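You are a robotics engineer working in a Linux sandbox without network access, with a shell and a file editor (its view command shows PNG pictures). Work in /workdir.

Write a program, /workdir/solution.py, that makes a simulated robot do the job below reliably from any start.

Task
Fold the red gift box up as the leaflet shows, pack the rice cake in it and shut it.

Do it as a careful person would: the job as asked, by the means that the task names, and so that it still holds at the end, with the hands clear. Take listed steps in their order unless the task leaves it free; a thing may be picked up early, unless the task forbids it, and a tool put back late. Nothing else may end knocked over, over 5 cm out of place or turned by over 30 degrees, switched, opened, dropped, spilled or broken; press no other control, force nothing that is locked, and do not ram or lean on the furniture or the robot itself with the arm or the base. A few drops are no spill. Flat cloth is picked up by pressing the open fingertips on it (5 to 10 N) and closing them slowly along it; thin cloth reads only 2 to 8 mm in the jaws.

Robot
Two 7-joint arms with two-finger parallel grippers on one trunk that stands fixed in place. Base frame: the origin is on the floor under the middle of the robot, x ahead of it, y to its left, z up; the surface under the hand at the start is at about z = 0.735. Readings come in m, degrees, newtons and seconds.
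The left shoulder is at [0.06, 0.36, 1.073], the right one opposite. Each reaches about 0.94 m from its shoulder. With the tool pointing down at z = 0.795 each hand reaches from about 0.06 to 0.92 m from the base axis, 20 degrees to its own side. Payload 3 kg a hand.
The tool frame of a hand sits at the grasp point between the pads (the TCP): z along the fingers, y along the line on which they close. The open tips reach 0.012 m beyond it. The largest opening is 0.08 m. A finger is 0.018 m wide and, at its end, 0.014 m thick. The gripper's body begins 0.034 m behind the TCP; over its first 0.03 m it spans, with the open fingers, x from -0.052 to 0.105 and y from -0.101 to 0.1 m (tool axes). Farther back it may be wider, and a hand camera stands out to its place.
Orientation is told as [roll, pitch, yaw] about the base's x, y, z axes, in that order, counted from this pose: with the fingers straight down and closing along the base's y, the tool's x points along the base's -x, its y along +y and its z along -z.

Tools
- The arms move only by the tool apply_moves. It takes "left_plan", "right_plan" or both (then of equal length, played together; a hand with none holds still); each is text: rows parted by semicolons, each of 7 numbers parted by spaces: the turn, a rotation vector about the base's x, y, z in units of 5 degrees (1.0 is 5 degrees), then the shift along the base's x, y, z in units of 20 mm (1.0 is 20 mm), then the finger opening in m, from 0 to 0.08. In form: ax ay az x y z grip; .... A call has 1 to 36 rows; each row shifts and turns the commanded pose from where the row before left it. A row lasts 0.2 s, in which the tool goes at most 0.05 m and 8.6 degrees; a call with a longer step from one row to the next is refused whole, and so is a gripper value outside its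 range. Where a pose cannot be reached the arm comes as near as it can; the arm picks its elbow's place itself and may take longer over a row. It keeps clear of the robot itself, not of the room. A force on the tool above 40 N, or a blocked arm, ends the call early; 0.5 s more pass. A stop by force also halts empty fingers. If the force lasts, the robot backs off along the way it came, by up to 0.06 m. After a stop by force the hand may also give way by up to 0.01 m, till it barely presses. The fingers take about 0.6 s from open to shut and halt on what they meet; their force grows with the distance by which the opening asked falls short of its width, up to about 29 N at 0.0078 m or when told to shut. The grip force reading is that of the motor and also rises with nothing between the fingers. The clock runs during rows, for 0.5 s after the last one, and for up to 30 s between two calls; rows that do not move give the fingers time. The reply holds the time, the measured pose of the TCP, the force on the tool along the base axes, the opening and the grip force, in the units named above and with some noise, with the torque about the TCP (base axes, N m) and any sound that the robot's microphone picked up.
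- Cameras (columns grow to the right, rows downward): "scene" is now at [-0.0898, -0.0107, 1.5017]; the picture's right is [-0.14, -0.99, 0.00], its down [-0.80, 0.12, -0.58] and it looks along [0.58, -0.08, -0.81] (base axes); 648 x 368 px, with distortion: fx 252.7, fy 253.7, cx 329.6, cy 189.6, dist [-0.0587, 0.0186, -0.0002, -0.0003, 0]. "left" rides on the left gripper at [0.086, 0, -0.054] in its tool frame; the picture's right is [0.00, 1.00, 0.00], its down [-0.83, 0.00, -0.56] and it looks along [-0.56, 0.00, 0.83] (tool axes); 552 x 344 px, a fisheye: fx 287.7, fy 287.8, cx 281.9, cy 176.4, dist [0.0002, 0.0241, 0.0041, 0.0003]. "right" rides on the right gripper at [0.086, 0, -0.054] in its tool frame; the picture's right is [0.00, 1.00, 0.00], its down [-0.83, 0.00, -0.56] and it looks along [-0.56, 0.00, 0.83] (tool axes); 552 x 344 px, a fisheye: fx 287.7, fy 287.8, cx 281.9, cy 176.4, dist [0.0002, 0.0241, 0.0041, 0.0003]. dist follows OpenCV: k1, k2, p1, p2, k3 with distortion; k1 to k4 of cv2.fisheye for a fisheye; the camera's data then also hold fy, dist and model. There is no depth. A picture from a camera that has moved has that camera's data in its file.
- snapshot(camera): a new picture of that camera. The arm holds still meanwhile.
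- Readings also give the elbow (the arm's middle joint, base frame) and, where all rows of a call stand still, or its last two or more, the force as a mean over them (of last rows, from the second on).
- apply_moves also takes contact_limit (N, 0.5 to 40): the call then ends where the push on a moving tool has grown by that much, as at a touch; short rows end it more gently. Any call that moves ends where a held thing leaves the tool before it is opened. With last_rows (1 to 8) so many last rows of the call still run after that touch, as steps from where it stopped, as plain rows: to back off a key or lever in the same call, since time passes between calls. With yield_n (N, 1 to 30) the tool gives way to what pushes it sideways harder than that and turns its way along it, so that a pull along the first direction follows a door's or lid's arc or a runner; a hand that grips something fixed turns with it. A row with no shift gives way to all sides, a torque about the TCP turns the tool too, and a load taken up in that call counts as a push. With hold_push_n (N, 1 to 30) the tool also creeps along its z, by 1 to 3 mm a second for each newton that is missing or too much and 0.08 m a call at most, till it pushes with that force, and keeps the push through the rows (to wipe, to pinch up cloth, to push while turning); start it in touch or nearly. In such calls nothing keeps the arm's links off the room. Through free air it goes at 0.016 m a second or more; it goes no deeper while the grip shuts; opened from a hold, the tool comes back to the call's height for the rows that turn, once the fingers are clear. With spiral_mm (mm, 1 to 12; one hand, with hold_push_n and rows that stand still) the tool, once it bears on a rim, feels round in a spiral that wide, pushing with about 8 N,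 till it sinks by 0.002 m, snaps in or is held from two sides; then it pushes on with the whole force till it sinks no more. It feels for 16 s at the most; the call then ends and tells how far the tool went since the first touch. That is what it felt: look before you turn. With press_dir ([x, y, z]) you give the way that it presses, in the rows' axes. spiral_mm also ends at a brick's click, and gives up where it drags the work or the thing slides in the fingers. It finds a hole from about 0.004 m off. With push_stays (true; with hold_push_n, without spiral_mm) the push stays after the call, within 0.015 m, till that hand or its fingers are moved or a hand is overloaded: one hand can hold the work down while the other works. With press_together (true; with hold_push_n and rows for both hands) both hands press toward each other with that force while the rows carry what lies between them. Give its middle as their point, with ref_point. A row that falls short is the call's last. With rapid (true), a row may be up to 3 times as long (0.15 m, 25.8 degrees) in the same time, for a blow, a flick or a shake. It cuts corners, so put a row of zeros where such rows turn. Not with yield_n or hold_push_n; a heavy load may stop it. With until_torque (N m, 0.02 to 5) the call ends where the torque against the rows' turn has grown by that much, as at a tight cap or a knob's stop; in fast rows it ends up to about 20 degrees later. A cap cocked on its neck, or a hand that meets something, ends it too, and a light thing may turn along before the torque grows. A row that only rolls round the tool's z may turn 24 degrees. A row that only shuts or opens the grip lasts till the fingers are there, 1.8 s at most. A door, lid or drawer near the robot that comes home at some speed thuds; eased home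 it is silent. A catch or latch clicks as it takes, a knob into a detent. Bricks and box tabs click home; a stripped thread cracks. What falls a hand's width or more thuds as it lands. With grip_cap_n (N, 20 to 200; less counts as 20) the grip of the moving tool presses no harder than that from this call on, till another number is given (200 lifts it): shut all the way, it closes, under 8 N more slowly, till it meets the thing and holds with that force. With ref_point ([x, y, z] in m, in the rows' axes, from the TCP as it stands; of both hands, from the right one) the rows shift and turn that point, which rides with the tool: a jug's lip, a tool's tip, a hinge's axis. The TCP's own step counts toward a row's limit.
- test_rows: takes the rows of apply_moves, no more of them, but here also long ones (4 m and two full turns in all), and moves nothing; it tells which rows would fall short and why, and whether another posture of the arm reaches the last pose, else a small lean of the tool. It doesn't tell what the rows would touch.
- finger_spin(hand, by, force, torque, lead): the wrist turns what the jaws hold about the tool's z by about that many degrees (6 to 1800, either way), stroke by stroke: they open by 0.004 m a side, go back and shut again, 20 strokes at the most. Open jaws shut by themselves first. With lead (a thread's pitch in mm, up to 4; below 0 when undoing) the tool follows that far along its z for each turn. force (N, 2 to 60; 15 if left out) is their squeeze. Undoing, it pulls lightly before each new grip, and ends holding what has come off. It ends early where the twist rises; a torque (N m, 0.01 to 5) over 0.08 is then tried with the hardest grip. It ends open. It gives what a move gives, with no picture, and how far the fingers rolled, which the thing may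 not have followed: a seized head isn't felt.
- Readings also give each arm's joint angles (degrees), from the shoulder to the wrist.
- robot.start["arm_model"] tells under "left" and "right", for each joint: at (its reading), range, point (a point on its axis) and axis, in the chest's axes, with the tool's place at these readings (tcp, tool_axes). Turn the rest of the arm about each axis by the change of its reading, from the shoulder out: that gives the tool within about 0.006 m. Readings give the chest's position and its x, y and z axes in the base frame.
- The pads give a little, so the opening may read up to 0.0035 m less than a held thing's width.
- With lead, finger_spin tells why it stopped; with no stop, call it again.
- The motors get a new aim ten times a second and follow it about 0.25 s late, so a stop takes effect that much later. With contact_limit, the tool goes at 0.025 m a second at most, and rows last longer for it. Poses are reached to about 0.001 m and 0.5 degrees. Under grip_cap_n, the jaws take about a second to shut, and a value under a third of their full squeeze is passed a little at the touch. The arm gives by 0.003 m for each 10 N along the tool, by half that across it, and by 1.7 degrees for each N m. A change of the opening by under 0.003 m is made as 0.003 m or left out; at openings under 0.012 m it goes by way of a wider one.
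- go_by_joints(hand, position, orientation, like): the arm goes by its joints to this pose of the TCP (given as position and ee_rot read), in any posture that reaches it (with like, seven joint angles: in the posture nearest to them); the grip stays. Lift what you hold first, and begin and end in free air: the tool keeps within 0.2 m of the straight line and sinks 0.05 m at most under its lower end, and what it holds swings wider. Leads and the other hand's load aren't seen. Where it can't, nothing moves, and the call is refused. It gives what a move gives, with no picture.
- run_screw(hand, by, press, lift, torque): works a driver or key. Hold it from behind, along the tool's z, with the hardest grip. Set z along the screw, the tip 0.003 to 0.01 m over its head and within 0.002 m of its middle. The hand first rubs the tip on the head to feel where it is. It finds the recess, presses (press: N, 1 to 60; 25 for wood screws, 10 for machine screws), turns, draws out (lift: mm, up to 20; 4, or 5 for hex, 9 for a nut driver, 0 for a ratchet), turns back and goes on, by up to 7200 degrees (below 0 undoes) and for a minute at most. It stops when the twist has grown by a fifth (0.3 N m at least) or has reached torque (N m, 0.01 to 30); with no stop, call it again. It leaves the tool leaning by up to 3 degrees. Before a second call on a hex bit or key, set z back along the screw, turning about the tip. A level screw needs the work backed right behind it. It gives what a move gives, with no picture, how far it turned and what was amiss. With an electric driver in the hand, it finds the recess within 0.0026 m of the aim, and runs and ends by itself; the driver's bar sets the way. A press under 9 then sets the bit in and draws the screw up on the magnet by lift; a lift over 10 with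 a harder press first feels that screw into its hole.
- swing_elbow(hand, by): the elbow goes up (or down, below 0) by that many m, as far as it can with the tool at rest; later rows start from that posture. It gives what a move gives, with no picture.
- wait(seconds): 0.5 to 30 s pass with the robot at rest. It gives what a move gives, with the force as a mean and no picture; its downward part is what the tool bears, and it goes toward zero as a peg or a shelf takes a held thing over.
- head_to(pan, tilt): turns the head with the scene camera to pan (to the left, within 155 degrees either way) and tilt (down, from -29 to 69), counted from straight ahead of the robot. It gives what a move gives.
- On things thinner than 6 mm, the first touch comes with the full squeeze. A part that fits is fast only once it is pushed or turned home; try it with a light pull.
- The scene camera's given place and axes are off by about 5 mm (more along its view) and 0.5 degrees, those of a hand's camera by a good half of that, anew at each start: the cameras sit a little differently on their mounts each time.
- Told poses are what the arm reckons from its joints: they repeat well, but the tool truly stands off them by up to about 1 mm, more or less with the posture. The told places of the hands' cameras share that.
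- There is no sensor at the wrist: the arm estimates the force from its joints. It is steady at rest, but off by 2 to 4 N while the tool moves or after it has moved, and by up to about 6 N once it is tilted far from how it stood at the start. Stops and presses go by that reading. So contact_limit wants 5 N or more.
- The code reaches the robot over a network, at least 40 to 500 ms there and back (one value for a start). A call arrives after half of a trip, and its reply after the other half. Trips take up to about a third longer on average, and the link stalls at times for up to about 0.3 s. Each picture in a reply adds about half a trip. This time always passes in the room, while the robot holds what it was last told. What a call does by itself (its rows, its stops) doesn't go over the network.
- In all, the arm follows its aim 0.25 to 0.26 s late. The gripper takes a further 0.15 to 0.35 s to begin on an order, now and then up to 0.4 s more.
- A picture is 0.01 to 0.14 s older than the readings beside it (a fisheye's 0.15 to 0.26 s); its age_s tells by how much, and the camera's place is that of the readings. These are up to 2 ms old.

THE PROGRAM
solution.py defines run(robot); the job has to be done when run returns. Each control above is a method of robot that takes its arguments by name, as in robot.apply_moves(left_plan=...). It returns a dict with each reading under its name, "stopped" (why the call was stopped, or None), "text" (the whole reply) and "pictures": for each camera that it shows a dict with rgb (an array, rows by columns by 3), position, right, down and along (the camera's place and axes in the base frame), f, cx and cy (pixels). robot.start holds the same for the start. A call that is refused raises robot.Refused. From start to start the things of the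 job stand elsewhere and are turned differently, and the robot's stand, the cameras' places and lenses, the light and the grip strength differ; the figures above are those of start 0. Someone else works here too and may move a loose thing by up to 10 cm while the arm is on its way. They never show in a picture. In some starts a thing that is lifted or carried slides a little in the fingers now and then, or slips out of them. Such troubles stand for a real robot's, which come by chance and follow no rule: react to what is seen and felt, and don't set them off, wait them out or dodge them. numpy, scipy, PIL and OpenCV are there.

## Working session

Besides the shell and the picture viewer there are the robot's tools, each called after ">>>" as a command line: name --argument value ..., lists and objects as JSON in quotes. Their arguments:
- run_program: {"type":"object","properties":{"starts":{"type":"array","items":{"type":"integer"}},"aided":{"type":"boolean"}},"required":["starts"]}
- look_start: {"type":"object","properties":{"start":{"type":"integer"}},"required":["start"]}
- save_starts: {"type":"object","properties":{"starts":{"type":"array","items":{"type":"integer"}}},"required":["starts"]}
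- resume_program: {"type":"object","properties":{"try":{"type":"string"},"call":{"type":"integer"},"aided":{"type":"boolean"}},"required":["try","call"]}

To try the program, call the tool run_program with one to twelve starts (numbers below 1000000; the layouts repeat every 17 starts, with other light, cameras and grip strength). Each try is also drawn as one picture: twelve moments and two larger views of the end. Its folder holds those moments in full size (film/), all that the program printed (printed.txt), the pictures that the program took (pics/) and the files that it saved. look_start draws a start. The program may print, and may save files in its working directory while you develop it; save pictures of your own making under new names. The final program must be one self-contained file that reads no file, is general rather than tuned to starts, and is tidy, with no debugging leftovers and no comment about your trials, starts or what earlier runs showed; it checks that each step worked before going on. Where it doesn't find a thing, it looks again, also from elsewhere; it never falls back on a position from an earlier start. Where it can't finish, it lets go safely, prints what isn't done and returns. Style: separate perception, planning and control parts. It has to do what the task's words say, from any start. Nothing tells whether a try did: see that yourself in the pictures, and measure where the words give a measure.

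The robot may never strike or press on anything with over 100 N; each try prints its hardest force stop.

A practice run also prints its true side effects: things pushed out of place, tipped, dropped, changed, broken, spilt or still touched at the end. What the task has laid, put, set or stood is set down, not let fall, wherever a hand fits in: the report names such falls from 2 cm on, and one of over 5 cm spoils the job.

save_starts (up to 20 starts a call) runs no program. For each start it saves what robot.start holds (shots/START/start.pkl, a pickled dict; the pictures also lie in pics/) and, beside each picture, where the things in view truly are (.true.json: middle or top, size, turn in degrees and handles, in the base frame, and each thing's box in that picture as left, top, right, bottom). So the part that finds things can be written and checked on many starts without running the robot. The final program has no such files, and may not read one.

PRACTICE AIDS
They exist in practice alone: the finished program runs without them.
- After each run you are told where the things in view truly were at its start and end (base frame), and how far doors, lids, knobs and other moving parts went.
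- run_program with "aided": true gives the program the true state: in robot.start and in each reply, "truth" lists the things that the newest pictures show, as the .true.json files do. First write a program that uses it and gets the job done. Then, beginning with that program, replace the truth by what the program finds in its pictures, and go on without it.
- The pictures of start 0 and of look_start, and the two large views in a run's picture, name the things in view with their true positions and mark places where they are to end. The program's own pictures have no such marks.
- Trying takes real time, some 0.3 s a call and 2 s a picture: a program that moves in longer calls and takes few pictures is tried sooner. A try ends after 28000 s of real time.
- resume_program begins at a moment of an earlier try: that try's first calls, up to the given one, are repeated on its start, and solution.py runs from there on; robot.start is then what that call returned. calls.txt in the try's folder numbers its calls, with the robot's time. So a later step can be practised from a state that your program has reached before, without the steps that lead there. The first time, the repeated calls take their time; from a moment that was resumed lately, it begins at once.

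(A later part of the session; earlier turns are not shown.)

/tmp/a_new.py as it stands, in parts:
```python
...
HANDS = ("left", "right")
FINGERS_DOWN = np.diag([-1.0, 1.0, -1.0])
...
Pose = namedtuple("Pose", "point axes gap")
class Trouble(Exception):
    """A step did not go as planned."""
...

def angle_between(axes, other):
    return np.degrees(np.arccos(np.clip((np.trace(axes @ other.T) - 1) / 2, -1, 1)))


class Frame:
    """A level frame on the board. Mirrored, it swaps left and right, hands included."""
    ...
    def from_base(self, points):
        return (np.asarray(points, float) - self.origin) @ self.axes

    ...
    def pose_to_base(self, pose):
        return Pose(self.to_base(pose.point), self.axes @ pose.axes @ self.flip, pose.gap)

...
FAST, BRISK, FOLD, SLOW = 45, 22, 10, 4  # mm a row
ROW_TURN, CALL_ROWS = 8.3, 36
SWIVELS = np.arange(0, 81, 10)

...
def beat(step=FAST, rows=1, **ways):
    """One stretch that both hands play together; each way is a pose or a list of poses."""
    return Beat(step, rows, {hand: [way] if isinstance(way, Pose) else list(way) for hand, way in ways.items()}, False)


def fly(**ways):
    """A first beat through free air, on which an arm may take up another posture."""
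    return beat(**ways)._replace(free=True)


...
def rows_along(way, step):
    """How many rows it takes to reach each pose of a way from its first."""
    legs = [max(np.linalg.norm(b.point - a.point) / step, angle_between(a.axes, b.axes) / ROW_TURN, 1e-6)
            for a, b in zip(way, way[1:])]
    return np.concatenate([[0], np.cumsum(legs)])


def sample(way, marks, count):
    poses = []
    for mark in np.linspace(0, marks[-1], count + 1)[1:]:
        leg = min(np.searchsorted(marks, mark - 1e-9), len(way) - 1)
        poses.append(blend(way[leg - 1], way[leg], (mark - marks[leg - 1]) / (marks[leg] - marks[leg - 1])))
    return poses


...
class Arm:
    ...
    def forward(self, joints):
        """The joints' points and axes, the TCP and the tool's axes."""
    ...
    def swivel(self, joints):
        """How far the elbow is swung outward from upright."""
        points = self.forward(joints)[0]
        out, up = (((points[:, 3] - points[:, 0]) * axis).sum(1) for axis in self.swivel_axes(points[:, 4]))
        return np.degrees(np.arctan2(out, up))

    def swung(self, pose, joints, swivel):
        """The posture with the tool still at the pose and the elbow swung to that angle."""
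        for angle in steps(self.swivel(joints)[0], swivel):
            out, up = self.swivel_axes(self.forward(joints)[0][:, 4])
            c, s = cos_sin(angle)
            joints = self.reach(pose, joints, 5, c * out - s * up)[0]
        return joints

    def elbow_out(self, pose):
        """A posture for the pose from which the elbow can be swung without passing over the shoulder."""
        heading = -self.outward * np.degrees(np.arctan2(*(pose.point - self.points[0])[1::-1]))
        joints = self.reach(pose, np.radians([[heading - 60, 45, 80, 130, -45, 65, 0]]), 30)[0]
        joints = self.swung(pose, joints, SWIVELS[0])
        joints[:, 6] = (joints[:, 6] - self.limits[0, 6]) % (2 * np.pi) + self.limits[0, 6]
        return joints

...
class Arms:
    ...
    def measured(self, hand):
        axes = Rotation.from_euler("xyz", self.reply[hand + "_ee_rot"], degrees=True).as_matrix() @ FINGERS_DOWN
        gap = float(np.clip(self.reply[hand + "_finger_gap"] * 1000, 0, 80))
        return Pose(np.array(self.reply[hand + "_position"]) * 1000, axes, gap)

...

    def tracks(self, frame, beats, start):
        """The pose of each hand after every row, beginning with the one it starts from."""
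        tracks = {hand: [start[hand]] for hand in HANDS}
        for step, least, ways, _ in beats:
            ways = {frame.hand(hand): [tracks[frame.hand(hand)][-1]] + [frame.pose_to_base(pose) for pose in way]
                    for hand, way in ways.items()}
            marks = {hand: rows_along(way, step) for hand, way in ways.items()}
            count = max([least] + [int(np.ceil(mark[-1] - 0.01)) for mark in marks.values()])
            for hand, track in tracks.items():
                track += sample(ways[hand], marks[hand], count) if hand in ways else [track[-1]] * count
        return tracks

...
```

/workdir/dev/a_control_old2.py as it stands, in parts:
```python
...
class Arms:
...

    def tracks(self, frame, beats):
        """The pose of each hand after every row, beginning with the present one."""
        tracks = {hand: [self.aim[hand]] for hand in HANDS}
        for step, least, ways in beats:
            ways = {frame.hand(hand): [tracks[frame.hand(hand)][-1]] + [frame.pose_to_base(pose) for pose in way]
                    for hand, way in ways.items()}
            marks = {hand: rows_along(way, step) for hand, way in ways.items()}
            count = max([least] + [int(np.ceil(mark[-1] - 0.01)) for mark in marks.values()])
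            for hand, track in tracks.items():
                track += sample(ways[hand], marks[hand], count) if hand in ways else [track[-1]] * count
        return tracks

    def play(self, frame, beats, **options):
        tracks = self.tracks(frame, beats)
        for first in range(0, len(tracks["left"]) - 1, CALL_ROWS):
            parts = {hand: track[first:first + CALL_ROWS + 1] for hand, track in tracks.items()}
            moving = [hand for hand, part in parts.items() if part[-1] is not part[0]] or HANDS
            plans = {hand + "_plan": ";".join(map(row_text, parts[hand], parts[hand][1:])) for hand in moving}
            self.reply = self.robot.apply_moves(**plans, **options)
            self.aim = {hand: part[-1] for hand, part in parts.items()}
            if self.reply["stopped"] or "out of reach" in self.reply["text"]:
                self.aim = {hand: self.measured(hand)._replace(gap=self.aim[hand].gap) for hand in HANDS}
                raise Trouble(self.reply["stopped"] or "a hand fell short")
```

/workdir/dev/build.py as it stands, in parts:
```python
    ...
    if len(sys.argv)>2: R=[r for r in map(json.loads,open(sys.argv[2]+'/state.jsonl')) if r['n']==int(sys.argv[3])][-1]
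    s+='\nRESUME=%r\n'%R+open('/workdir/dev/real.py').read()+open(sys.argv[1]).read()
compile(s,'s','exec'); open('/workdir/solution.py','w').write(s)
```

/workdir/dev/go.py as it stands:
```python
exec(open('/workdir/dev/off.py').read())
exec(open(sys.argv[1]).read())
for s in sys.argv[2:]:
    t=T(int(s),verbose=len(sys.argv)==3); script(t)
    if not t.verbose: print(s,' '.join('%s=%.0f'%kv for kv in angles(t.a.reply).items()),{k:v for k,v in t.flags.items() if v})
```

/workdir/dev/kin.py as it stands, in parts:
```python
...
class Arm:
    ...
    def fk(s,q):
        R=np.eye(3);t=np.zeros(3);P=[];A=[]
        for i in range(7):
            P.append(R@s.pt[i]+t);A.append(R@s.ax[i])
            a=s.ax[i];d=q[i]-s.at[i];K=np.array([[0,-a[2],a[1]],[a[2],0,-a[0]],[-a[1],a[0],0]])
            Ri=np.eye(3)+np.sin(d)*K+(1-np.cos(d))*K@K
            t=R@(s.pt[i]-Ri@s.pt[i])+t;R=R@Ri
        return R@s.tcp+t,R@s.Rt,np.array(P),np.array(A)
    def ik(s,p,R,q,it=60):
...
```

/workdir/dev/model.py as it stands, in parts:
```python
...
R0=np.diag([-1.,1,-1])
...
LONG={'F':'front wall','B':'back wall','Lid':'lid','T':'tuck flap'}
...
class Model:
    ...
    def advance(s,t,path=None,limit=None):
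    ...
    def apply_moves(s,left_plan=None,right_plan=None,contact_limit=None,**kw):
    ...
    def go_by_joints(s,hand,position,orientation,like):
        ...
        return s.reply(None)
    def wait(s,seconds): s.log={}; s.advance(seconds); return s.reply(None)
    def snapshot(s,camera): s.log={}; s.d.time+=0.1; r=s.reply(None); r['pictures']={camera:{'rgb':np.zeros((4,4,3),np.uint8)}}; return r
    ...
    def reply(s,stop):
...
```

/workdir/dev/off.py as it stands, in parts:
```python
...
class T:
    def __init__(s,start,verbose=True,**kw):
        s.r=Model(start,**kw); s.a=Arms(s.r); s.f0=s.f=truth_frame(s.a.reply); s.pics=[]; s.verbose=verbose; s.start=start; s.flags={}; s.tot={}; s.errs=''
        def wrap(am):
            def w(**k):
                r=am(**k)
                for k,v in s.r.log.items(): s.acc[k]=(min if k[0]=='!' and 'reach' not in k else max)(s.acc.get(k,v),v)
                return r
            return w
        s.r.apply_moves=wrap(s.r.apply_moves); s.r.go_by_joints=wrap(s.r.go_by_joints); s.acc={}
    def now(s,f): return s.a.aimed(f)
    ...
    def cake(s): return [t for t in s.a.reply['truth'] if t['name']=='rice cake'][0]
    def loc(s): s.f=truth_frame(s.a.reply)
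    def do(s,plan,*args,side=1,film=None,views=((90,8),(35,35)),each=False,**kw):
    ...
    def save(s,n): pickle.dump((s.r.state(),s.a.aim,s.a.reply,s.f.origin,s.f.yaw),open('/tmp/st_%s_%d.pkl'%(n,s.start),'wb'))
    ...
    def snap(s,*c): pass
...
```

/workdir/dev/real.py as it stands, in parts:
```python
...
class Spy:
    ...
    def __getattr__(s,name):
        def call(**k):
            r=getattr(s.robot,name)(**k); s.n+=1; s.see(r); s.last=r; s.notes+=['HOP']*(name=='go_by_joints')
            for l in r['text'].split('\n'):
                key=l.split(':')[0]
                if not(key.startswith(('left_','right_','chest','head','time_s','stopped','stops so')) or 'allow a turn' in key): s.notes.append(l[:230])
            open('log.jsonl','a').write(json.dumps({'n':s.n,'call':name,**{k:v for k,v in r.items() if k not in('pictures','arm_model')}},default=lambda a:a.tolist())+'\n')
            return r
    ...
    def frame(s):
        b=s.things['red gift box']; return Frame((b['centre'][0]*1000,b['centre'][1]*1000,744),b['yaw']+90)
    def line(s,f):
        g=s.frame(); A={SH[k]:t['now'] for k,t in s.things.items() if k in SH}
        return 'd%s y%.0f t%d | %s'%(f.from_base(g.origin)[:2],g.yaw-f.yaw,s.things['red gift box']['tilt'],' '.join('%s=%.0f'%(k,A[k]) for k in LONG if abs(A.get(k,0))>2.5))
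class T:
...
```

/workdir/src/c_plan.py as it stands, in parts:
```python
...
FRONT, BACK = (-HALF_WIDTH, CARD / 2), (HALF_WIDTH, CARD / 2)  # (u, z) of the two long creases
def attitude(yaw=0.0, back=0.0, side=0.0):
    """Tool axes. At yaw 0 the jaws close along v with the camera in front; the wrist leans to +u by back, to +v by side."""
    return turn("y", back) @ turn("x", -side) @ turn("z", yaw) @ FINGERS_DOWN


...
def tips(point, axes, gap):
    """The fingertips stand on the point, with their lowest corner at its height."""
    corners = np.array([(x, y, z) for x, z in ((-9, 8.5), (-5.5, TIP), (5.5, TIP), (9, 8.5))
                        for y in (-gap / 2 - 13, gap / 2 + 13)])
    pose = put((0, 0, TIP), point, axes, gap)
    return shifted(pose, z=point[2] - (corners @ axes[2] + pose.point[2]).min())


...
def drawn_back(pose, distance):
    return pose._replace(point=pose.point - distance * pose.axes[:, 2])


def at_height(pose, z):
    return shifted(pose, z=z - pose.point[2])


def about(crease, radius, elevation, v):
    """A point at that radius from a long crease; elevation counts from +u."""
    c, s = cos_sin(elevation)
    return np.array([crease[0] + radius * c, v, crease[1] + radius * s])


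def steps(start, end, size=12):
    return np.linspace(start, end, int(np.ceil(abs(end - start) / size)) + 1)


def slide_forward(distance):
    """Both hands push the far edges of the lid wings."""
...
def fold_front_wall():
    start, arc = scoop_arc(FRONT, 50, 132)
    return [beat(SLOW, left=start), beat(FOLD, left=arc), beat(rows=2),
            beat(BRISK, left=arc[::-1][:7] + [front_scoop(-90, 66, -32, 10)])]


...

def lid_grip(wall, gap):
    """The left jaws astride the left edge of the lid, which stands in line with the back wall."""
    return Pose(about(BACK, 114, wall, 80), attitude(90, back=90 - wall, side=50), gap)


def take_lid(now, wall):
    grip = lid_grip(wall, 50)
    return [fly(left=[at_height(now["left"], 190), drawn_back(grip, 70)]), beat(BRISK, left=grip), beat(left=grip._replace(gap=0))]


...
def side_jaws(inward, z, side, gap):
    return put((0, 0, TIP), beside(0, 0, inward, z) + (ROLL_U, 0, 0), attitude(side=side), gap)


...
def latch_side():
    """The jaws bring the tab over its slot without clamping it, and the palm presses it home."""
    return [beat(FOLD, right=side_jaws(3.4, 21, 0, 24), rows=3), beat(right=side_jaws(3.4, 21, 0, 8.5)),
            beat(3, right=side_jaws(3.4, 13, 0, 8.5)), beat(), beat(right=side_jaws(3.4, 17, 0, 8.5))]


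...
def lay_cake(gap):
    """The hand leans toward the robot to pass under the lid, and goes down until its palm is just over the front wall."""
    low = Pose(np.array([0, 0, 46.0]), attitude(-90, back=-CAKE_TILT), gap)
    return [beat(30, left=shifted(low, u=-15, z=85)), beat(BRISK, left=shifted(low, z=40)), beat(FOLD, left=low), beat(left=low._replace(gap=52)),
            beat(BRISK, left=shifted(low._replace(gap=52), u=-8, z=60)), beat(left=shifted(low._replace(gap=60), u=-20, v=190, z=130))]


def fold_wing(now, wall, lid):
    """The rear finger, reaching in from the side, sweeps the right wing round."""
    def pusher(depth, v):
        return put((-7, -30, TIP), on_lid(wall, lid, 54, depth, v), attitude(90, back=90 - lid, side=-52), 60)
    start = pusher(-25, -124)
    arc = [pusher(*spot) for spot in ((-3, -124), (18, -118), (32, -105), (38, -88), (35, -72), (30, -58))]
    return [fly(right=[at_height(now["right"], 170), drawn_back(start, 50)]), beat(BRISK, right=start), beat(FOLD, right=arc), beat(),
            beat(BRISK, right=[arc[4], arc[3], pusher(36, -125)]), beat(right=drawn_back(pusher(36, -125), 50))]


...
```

```bash
cd /workdir && python3 - <<'E'
s=open('/tmp/a_new.py').read()
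i=s.index('    def tracks(self')
s=s[:i]+'''    def tracks(self, frame, beats):
        """The pose of each hand after every row, beginning with the one it starts from."""
        tracks = {hand: [self.aim[hand]] for hand in HANDS}
        for step, least, ways, _ in beats:
            ways = {frame.hand(hand): [tracks[frame.hand(hand)][-1]] + [frame.pose_to_base(pose) for pose in way]
                    for hand, way in ways.items()}
            marks = {hand: rows_along(way, step) for hand, way in ways.items()}
            count = max([least] + [int(np.ceil(mark[-1] - 0.01)) for mark in marks.values()])
            for hand, track in tracks.items():
                track += sample(ways[hand], marks[hand], count) if hand in ways else [track[-1]] * count
        return tracks

    def play(self, frame, beats, later=(), **options):
        """Later beats are not played, but the elbows are placed to suit them too."""
        free, tracks = beats[0].free, self.tracks(frame, [*beats, *later])
        if free and len(beats) > 1 and min(self.ease(hand, track) for hand, track in tracks.items()) < 1:
            self.play(frame, beats[:1])
            beats = beats[1:]
            tracks = self.tracks(frame, [*beats, *later])
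        for hand, track in tracks.items():
            if self.ease(hand, track) < (1 if free else 0.3):
                self.place_elbow(hand, track)
        self.send(self.tracks(frame, beats), options)

    def send(self, tracks, options):
        for first in range(0, len(tracks["left"]) - 1, CALL_ROWS):
            parts = {hand: track[first:first + CALL_ROWS + 1] for hand, track in tracks.items()}
            moving = [hand for hand, part in parts.items() if part[-1] is not part[0]] or HANDS
            plans = {hand + "_plan": ";".join(map(row_text, parts[hand], parts[hand][1:])) for hand in moving}
            self.reply = self.robot.apply_moves(**plans, **options)
            self.aim = {hand: part[-1] for hand, part in parts.items()}
            if self.reply["stopped"] or "out of reach" in self.reply["text"]:
                self.aim = {hand: self.measured(hand)._replace(gap=self.aim[hand].gap) for hand in HANDS}
                raise Trouble(self.reply["stopped"] or "a hand fell short")

    def joints(self, hand):
        return np.radians([self.reply[hand + "_joint angles"]])

    def ease(self, hand, track):
        return np.inf if track[-1] is track[0] else self.arm[hand].ease(self.joints(hand), track[1:])[0]

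    def place_elbow(self, hand, track):
        """Swings the elbow, with the tool at rest, to where the arm follows the track best."""
        arm, joints = self.arm[hand], self.joints(hand)
        if arm.swivel(joints)[0] < 4:
            return
        postures = np.vstack([joints] + [arm.swung(track[0], joints, swivel) for swivel in SWIVELS])
        ease = arm.ease(postures, track)
        best = np.argmax(np.minimum(ease, 1.8) + np.r_[0.2, -SWIVELS / 400])
        if best:
            heights = arm.forward(postures)[0][:, 3, 2]
            self.reply = self.robot.swing_elbow(hand=hand, by=float(heights[best] - heights[0]) / 1000)

    def spread_elbows(self):
        for hand, pose in self.aim.items():
            angles = Rotation.from_matrix(pose.axes @ FINGERS_DOWN).as_euler("xyz", degrees=True)
            self.reply = self.robot.go_by_joints(hand=hand, position=list(pose.point / 1000), orientation=list(angles),
                                                 like=list(np.degrees(self.arm[hand].elbow_out(pose)[0])))
'''
s=s.replace("SWIVELS = np.arange(0, 81, 10)","SWIVELS = np.arange(20, 91, 10)")
s=s.replace('''def angle_between(''','''def steps(start, end, size=12):
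    return np.linspace(start, end, int(np.ceil(abs(end - start) / size)) + 1)


def angle_between(''')
open('src/a_control.py','w').write(s)
s=open('src/c_plan.py').read()
s=s.replace('''def steps(start, end, size=12):
    return np.linspace(start, end, int(np.ceil(abs(end - start) / size)) + 1)


''','')
s=s.replace('''def lid_grip(wall, gap):
    """The left jaws astride the left edge of the lid, which stands in line with the back wall."""
    return Pose(about(BACK, 114, wall, 80), attitude(90, back=90 - wall, side=50), gap)''','''def lid_grip(wall, gap, low=False):
    """The left jaws astride the left edge of the lid, which stands in line with the back wall."""
    radius, v, lean = (121, 85, 45) if low else (129, 80, 50)
    return Pose(about(BACK, radius, wall, v), attitude(90, back=90 - wall, side=lean), gap)''')
s=s.replace('''def take_lid(now, wall):
    grip = lid_grip(wall, 50)''','''def take_lid(now, wall, low=False):
    grip = lid_grip(wall, 50, low)''')
s=s.replace('''    return [beat(FOLD, right=side_jaws(3.4, 21, 0, 24), rows=3), beat(right=side_jaws(3.4, 21, 0, 8.5)),
            beat(3, right=side_jaws(3.4, 13, 0, 8.5)), beat(), beat(right=side_jaws(3.4, 17, 0, 8.5))]''','''    return [beat(FOLD, right=side_jaws(6.5, 21, 0, 24), rows=3), beat(right=side_jaws(6.5, 21, 0, 8.5)),
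            beat(3, right=side_jaws(6.5, 12.5, 0, 8.5)), beat(1.2, right=side_jaws(0.5, 12.5, 0, 8.5)), beat(right=side_jaws(3.4, 17, 0, 8.5))]''')
s=s.replace('''def fold_wing(now''','''def stop_in_front(now):
    """The shut left fingers stand at the foot of the front wall."""
    def stop(u, z):
        return tips((u, 10, z), attitude(-90, back=-25), 0)
    return [fly(left=[at_height(now["left"], 140), stop(-110, 70)]), beat(BRISK, left=stop(-80, 3)), beat(FOLD, left=stop(-62, 3))]


def fold_wing(now''')
open('src/c_plan.py','w').write(s)
s=open('dev/model.py').read()
s=s.replace("    def wait(s,seconds)","""    def swing_elbow(s,hand,by):
        s.log={}; a=s.arm[hand]; q=s.q[hand]; p,R=s.cmd[hand]; z0=a.fk(q)[2][3,2]
        for _ in range(300):
            pp,RR,P,A=a.fk(q); J=np.vstack([np.cross(A,pp-P).T,A.T]); n=np.linalg.svd(J)[2][-1]; dz=(np.cross(A[:3],P[3]-P[:3])[:,2]*n[:3]).sum(); need=z0+by-P[3,2]
            if abs(need)<1e-3: break
            q=a.ik(p,R@R0,q+n*np.clip(need/dz,-.03,.03))[0]
        s.q[hand]=q; s.track(); s.advance(0.1); s.d.time+=1.4; s.log['HS'+hand[0]]=1
        return s.reply(None)
    def wait(s,seconds)""")
open('dev/model.py','w').write(s)
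s=open('dev/off.py').read()
s=s.replace("s.r.go_by_joints=wrap(s.r.go_by_joints);","s.r.go_by_joints=wrap(s.r.go_by_joints); s.r.swing_elbow=wrap(s.r.swing_elbow);")
open('dev/off.py','w').write(s)
s=open('dev/real.py').read()
s=s.replace("s.notes+=['HOP']*(name=='go_by_joints')","s.notes+=['HOP']*(name in('go_by_joints','swing_elbow'))")
s=s.replace("for k in LONG if abs(A.get(k,0))>2.5))","for k in LONG if abs(A.get(k,0)-s.was.get(k,0))>1.5 or k in 'FB' and A.get(k,0)>5))+s.remember(A)")
s=s.replace("    def line(s,f):","    was={}\n    def remember(s,A): s.was={k:(v if abs(v-s.was.get(k,0))>1.5 else s.was.get(k,0)) for k,v in A.items()}; return ''\n    def line(s,f):")
open('dev/real.py','w').write(s)
E
cat > dev/r9.py <<'E'
def go(*beats): 
    def go(): return list(beats)
    return go
def part1(t):
    t.a.spread_elbows()
    t.do(slide_forward,40); t.loc(); t.snap('left','right')
    t.do(ease_back_crease,later=fold_front_wall()); t.do(fold_front_wall); t.loc(); t.snap('left','right'); t.do(hold_side_flap); t.do(fold_back_wall); t.loc(); t.snap('right')
    t.do(take_front_wall,62,70); t.loc()
    t.do(carry,np.clip(450-t.f0.origin[0],-10,30)-t.f0.from_base(t.f.origin)[0],-30,0); t.loc(); t.snap('left','right'); t.save('walls')
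    A=t.angles(); t.do(fold_ear,1,A['B']+3); t.do(fold_ear,-1,A['F']); t.do(raise_side,224,4); t.loc(); t.snap('right')
    t.B=B=t.angles()['B']+3; t.do(take_lid,B,side=-1,later=[beat(left=lid_grip(88,0))]); t.do(let_go_front); t.loc(); t.snap('left','right'); t.save('lid')
    t.do(fold_ear,-1,62,side=-1); t.do(fold_ear,1,B+1,side=-1)
    t.do(set_gap,'left',30,side=-1); t.loc(); t.snap('left','right'); t.do(retake_lid,B,side=-1)
    t.do(raise_side,98,6.5,side=-1); t.save('flaps')
def part2(t,lid=85):
    t.do(swing_lid,lid-t.B,side=-1); t.loc(); t.snap(); t.save('swung')
    t.do(bar_side,side=-1,each=[5,6]); t.loc(); t.snap('left','right')
    t.do(let_go_lid,side=-1); t.snap('right')
    t.do(roll_side,each=[1,2,3]); t.do(latch_side); t.do(leave_side); t.snap('right')
    t.do(take_lid,79,True,side=-1,later=[beat(left=lid_grip(30,0,True)),beat(left=lid_grip(115,0,True))]); t.do(lift_bar,side=-1); t.loc(); t.snap('left','right'); t.save('half')
    t.do(roll_side,side=-1,each=[3]); t.do(latch_side,side=-1); t.loc(); t.snap(); t.save('body')
def cake_frame(t):
    c=t.cake(); yaw=(c['yaw']-t.f.yaw)%180-90
    return Frame(np.array(c['centre'])*1000,t.f.yaw+yaw)
def part3(t,**k):
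    t.do(set_gap,'right',0,side=-1); t.loc(); A=t.angles(); B=A['B']; L=B+A['Lid']
    t.do(set_lid,B,L,[(78,31),(78,58)],side=-1,each=True,**k)
    t.do(leave_side,side=-1); t.loc(); t.snap('right','left')
    f=t.f; t.f=cake_frame(t); t.do(take_cake,34.2); t.f=f; t.snap('left')
    t.do(lay_cake,34.2,each=[3,4],**k); t.snap('right','left'); t.loc(); t.save('cake')
def part4(t,**k):
    A=t.angles(); B=A['B']; L=B+A['Lid']
    t.do(stop_in_front,**k); t.do(set_lid,B,L,[(93,93),(92,118),(91,94)],side=-1,each=True,**k); t.loc(); t.snap('right','left'); t.save('up')
    t.do(fold_wing,90,94,side=-1,**k); t.do(fold_tuck,90,94,each=[4],**k); t.loc(); t.snap('right','left'); t.save('tuck')
    t.do(let_go_lid,side=-1); t.do(fold_wing,90,94,**k); t.loc(); t.snap('right','left'); t.save('wings')
    for a in (94,104,114,124): t.do(lower_lid,a,a+10,**k); t.snap('left')
def fake(t,F=80,B=80):
    r=t.r
    for n,a in dict(F=F,B=B,lfe=90,lbe=90,rfe=90,rbe=90,lo=90,lt=90,li=90,ro=90,rt=90,ri=90).items():
        i=r.names.index(n); r.d.qpos[r.qa[i]]=np.radians(a); r.mx[i]=130; r.creep[i]=58
    r.latched={'l','r'}; r.advance(0.3); t.a.reply=r.reply(None)
def script(t): part1(t); part2(t); part3(t); part4(t)
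E
sed -i 's/beat(BRISK, left=shifted(low._replace(gap=52), u=-8, z=60)), beat(left=shifted(low._replace(gap=60), u=-20, v=190, z=130))\]/beat(BRISK, left=shifted(low._replace(gap=52), u=-8, z=60))]/' src/c_plan.py
sed -i 's/return \[fly(left=\[at_height(now\["left"\], 140), stop(-110, 70)\])/return [fly(left=[shifted(now["left"], u=-70, z=10), stop(-110, 70)])/' src/c_plan.py
(python3 dev/go.py dev/r9.py 0 2 > /tmp/a.txt &  python3 dev/go.py dev/r9.py 12 > /tmp/b.txt; wait); cut -c1-200 /tmp/b.txt | awk 'NR>17 || /H/'; cat /tmp/a.txt
```

```text
slide_forward t=15 d[-40.   0.] y-0.0 t0 |  | HSr=1 Ltip-/board=7 Ltip-/lw=2 Rtip+/board=7 Rtip+/rw=2
hold_side_flap t=37 d[-0. -0.] y-0.0 t0 |  | HSl=1 Ltip+/li=9 Ltip-/li=9
fold_ear t=66 d[-0.  1.] y-0.0 t0 | rfe=72 | HSr=1 Rtip-/rfe=4
take_lid t=80 d[-0.  0.] y-0.0 t0 | B=67 | HSr=1 Lid/Rtip+=26 Lid/Rtip-=26 Rtip+/rw=6 Rtip-/rw=6
fold_ear t=91 d[-2. -1.] y0.4 t0 | lfe=69 | HSl=1 Ltip+/lfe=4
raise_side t=110 d[-1. -0.] y0.0 t0 | lo=44 lt=6 | HSl=1 Ltip+/li=3
swing_lid t=111 d[-8. -0.] y0.0 t1 | B=77 Lid=7 rbe=70 ro=41 | 
bar_side.0 t=118 d[12. -1.] y-2.0 t0 | F=81 B=84 Lid=3 lfe=90 lbe=90 lo=90 lt=20 li=10 rbe=74 ro=34 | F/Lshank+=5 F/Ltip+=6 Lbody/li=4
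bar_side.5 t=120 d[13. -0.] y-1.9 t0 | F=83 lt=43 li=15 rfe=74 | Rtip+/rw=1
bar_side.6 t=122 d[14.  0.] y-2.1 t0 | lt=86 li=4 rbe=77 | Lbody/lt=10 Rtip+/rw=1
let_go_lid t=123 d[ 1. -0.] y0.3 t0 | B=81 rfe=76 rbe=74 ro=39 | Rtip+/rw=1
roll_side.0 t=128 d[ 2. -1.] y0.5 t0 | B=78 rbe=72 ro=41 | HSr=1
roll_side.1 t=130 d[ 3. -1.] y0.7 t0 | rfe=87 rbe=86 ro=81 rt=13 ri=6 | Rshank+/ri=3 Rtip+/ri=1
roll_side.2 t=133 d[ 4. -0.] y1.0 t0 | rfe=90 rbe=90 ro=90 rt=78 ri=17 | 
roll_side.3 t=135 d[ 4. -0.] y1.0 t0 | ro=88 rt=88 ri=53 | rbe/rt=11
latch_side t=138 d[5. 0.] y0.9 t0 | rt=90 ri=91 | Rbody/rt=14 Rtip-/ro=12 rbe/ro=8 rbe/rt=31
leave_side t=140 d[5. 0.] y1.0 t0 |  | rbe/rt=13
take_lid t=146 d[ 2. -1.] y-0.7 t1 |  | Lid/Rtip+=32 Lid/Rtip-=27 Rtip+/rw=2 Rtip-/rw=4
lift_bar t=148 d[-1. -0.] y0.2 t0 | F=79 lfe=73 lbe=72 lo=42 lt=43 li=3 | 
roll_side.0 t=155 d[-1. -1.] y0.2 t0 | F=78 lfe=87 lbe=87 lo=82 lt=85 li=17 | Lid/Rtip+=26 Ltip-/li=3
roll_side.3 t=157 d[-0. -1.] y0.1 t0 | lo=88 lt=83 li=60 | lbe/li=8
latch_side t=160 d[-0. -0.] y0.1 t0 | lo=89 lt=90 li=91 | Lbody/lt=11 Ltip+/lo=8 lbe/lt=28 lfe/lt=31
set_gap t=161 d[-0. -0.] y-0.0 t0 |  | Lbody/lt=1 Ltip+/lo=33 Ltip-/li=32 lbe/lt=14 lfe/lt=14
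set_lid.0 t=165 d[-1.  0.] y0.1 t2 | Lid=-44 | HSr=1
set_lid.1 t=167 d[-1. -0.] y-0.0 t1 | Lid=-19 | 
leave_side t=168 d[-0.  0.] y-0.0 t1 |  | 
take_cake t=178 d[387. -14.] y88.3 t1 |  | Ltip+/core=10 Ltip-/core=10
lay_cake.0 t=183 d[1. 0.] y0.0 t1 |  | F/Lbody=1
lay_cake.3 t=184 d[-0.  0.] y0.4 t0 |  | F/Lshank-=3 Ltip+/core=3 Ltip-/core=2 cake/floor=6
lay_cake.4 t=185 d[ 0. -0.] y0.3 t0 |  | 
stop_in_front t=188 d[2. 0.] y-0.4 t0 |  | F/Lshank+=5
set_lid.0 t=190 d[1. 1.] y-1.4 t1 | F=80 B=90 Lid=3 | 
set_lid.1 t=191 d[1. 0.] y-1.5 t1 | Lid=28 | 
set_lid.2 t=193 d[1. 1.] y-1.6 t0 | Lid=6 | 
fold_wing t=201 d[-11.  -1.] y0.5 t0 | F=79 B=80 Lid=14 lw=72 | B/cake=3 F/Ltip+=8 Ltip+/lw=11
fold_tuck.0 t=207 d[-14.  -1.] y2.1 t1 | T=128 | Lid/Rtip+=29 Ltip-/T=10
fold_tuck.4 t=208 d[-14.  -1.] y2.0 t0 | T=95 | 
let_go_lid t=211 d[ 0. -0.] y0.1 t2 | Lid=19 T=92 | HSr=1
fold_wing t=221 d[2. 3.] y-1.3 t0 | Lid=22 T=89 rw=72 | !q7r=1 !reachr=413
lower_lid t=224 d[-0.  0.] y0.1 t0 | Lid=30 T=86 lw=78 rw=78 | !q7r=1 !reachr=359 lt/lw=8 rt/rw=7
lower_lid t=226 d[-0.  0.] y0.1 t0 | Lid=33 T=90 lw=82 rw=82 | !q7r=1 !reachr=358
lower_lid t=227 d[-0.  0.] y0.1 t0 | Lid=41 lw=85 rw=85 | !q7r=1 !reachr=358
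lower_lid t=229 d[-0.  0.] y0.1 t0 | Lid=50 | !q7r=1 !reachr=358
0 F=64 B=65 Lid=0 T=-0 lfe=89 lbe=89 lw=-2 lo=89 lt=90 li=90 rfe=89 rbe=89 rw=-0 ro=89 rt=90 ri=90 {'slide_forward1': 'HSr=1', 'hold_side_flap1': 'HSl=1', 'fold_back_wall1': 'HSr=1', 'take_front_wall1': 'HSr=1', 'raise_side1': 'HSr=1', 'raise_side-1': 'HSl=1', 'fold_wing-1': '!Lbody/Rcam=8'}
2 F=78 B=81 Lid=50 T=91 lfe=89 lbe=89 lw=86 lo=89 lt=89 li=90 rfe=89 rbe=89 rw=86 ro=89 rt=89 ri=90 {'slide_forward1': 'HSl=1', 'hold_side_flap1': 'HSl=1', 'take_front_wall1': 'HSl=1 HSr=1', 'fold_ear1': '!q7r=1 !reachr=1 HSr=1', 'raise_side1': 'HSr=1', 'take_lid-1': 'HSr=1', 'raise_side-1': 'HSl=1', 'let_go_lid-1': 'HSr=1', 'fold_wing1': '!q3r=1 !q7r=1 !reachr=453', 'lower_lid1': '!q3r=1 !reachr=441'}
```

```bash
cd /workdir && python3 - <<'E'
s=open('src/c_plan.py').read()
s=s.replace('''    return [fly(right=[at_height(now["right"], 170), drawn_back(start, 50)]), beat(BRISK''','''    clear = drawn_back(now["right"], 60)
    return [fly(right=[clear, tips((clear.point[0], -170, 170), attitude(45, side=-25), 60), drawn_back(start, 50)]), beat(BRISK''')
open('src/c_plan.py','w').write(s)
E
(python3 dev/go.py dev/r9.py 0 > /tmp/a.txt &  python3 dev/go.py dev/r9.py 12 > /tmp/b.txt; wait); cut -c1-200 /tmp/b.txt | tail -12; cut -c1-170 /tmp/a.txt | sed -n 8,22p
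```

```text
set_lid.0 t=190 d[1. 1.] y-1.4 t1 | F=80 B=90 Lid=3 | 
set_lid.1 t=191 d[1. 0.] y-1.5 t1 | Lid=28 | 
set_lid.2 t=193 d[1. 1.] y-1.6 t0 | Lid=6 | 
fold_wing t=205 d[-8. -0.] y0.7 t1 | F=79 B=82 Lid=11 lw=72 | HSl=1 Ltip+/lw=11
fold_tuck.0 t=211 d[-13.  -1.] y2.7 t0 | T=130 | Ltip-/T=10
fold_tuck.4 t=212 d[-13.  -1.] y2.4 t0 | T=96 | 
let_go_lid t=215 d[ 0. -0.] y0.1 t0 | Lid=14 | HSr=1
fold_wing t=226 d[1. 3.] y-0.9 t0 | Lid=17 T=93 rw=72 | Rtip-/rw=7
lower_lid t=228 d[-0.  0.] y0.1 t0 | Lid=28 T=87 lw=76 rw=76 | lt/lw=8 rt/rw=8
lower_lid t=230 d[-0.  0.] y0.1 t0 | Lid=31 T=92 lw=80 rw=80 | 
lower_lid t=232 d[-1.  0.] y0.2 t0 | Lid=19 T=70 lw=72 rw=72 | Lbody/T=3 Lid/Ltip+=7
lower_lid t=234 d[-1.  0.] y0.3 t0 | Lid=26 lw=75 rw=75 | lt/lw=10 rt/rw=10
fold_ear t=61 d[0. 1.] y0.3 t0 | rbe=68 | Rblack/rw=1 Rbody/rw=2 Rtip-/rbe=6
fold_ear t=68 d[-0.  1.] y-0.0 t0 | rfe=72 | Rtip-/rfe=4
raise_side t=77 d[-0.  1.] y-0.1 t0 | ro=44 rt=7 | HSr=1 Rtip-/ri=4
take_lid t=84 d[-0.  0.] y-0.0 t0 | B=67 | HSr=1 Lid/Rtip+=26 Lid/Rtip-=26 Rtip+/rw=6 Rtip-/rw=6
let_go_front t=87 d[-0.  0.] y-0.0 t0 | F=64 | 
fold_ear t=96 d[-2. -1.] y0.4 t0 | lfe=69 | HSl=1 Ltip+/lfe=4
fold_ear t=103 d[-2. -2.] y0.4 t0 | lbe=72 lw=-2 | Lblack/lw=3 Lbody/lw=7 Ltip+/lbe=5
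set_gap t=104 d[-2. -2.] y0.4 t0 |  | Lid/Rtip+=26
retake_lid t=105 d[-1. -0.] y-0.1 t0 |  | 
raise_side t=114 d[-1. -1.] y0.1 t0 | lo=32 lt=20 li=6 | HSl=1 Lbody/core=33 Ltip+/li=6
swing_lid t=116 d[-7. -0.] y-0.0 t1 | B=77 Lid=7 rbe=71 ro=41 | 
bar_side.0 t=123 d[12. -0.] y-2.2 t0 | F=81 B=84 Lid=3 lfe=87 lbe=88 lo=83 lt=32 li=14 rbe=74 ro=34 | F/Lshank+=6 F/Ltip+=6 Lbody/li=3
bar_side.5 t=124 d[13.  1.] y-2.2 t0 | lfe=86 lo=75 lt=61 li=22 rfe=73 | Rtip+/rw=1
bar_side.6 t=126 d[14.  1.] y-2.2 t0 | lt=92 li=14 rfe=75 rbe=77 | Lbody/li=23 Rtip+/rw=1 lbe/li=6 lfe/li=10
let_go_lid t=128 d[ 3. -0.] y0.1 t0 | F=82 B=80 lt=88 li=18 rbe=74 ro=41 | Rtip+/rw=1
```

```bash
cd /workdir; ls; ls dev src runs; wc -l src/* dev/*.py
```

```text
dev
pics
runs
shots
solution.py
src
start0
dev:
a.png
a_control_old2.py
b.png
b.sh
build.py
c_plan_old.py
c_plan_old2.py
e10.py
e11.py
e12.py
e13.py
e14.py
e15.py
e2.py
e3.py
e4.py
e5.py
e6.py
e7.py
e8.py
e9.py
go.py
k1.py
k2.py
kin.py
kin2.py
lib.py
log.jsonl
m1.png
m2.png
model.py
mont.py
o1.py
o2.py
off.py
p1.py
p2.py
r1.py
r10.py
r2.py
r3.py
r4.py
r5.py
r6.py
r7.py
r8.py
r9.py
real.py
rect.py
replay.py
s1.py
t1.py
t2.py
t3.py
x.py
z.png

runs:
002_start1
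003_start1
004_start1
005_start2
006_start2
007_start2
008_start2
009_start1
010_start1
011_start1
012_start1
013_start1
014_start16
015_start16
016_start16
017_start16
018_start1
019_start1
020_start1
021_start1
022_start1
023_start1
024_start1
025_start1
026_start1
027_start0
027_start2
027_start7
028_start1
028_start16
028_start2
028_start6
029_start16
030_start0
030_start1
030_start16
030_start2
030_start6
031_start0
032_start12
032_start16
032_start5
032_start8
033_start16

src:
a_control.py
c_plan.py
   272 src/a_control.py
   320 src/c_plan.py
   146 dev/a_control_old2.py
     8 dev/build.py
   179 dev/c_plan_old.py
   286 dev/c_plan_old2.py
    18 dev/e10.py
    31 dev/e11.py
    23 dev/e12.py
    22 dev/e13.py
    14 dev/e14.py
    11 dev/e15.py
    12 dev/e2.py
    22 dev/e3.py
    15 dev/e4.py
    21 dev/e5.py
     7 dev/e6.py
    31 dev/e7.py
    29 dev/e8.py
    23 dev/e9.py
     5 dev/go.py
    26 dev/k1.py
     6 dev/k2.py
    38 dev/kin.py
    52 dev/kin2.py
    90 dev/lib.py
   247 dev/model.py
    14 dev/mont.py
     3 dev/o1.py
     8 dev/o2.py
    60 dev/off.py
    42 dev/p1.py
   110 dev/p2.py
     7 dev/r1.py
    10 dev/r10.py
    19 dev/r2.py
    19 dev/r3.py
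    16 dev/r4.py
    24 dev/r5.py
    28 dev/r6.py
    45 dev/r7.py
    83 dev/r8.py
    42 dev/r9.py
    60 dev/real.py
    30 dev/rect.py
    31 dev/replay.py
    38 dev/s1.py
    18 dev/t1.py
    17 dev/t2.py
    19 dev/t3.py
     9 dev/x.py
  2706 total
```

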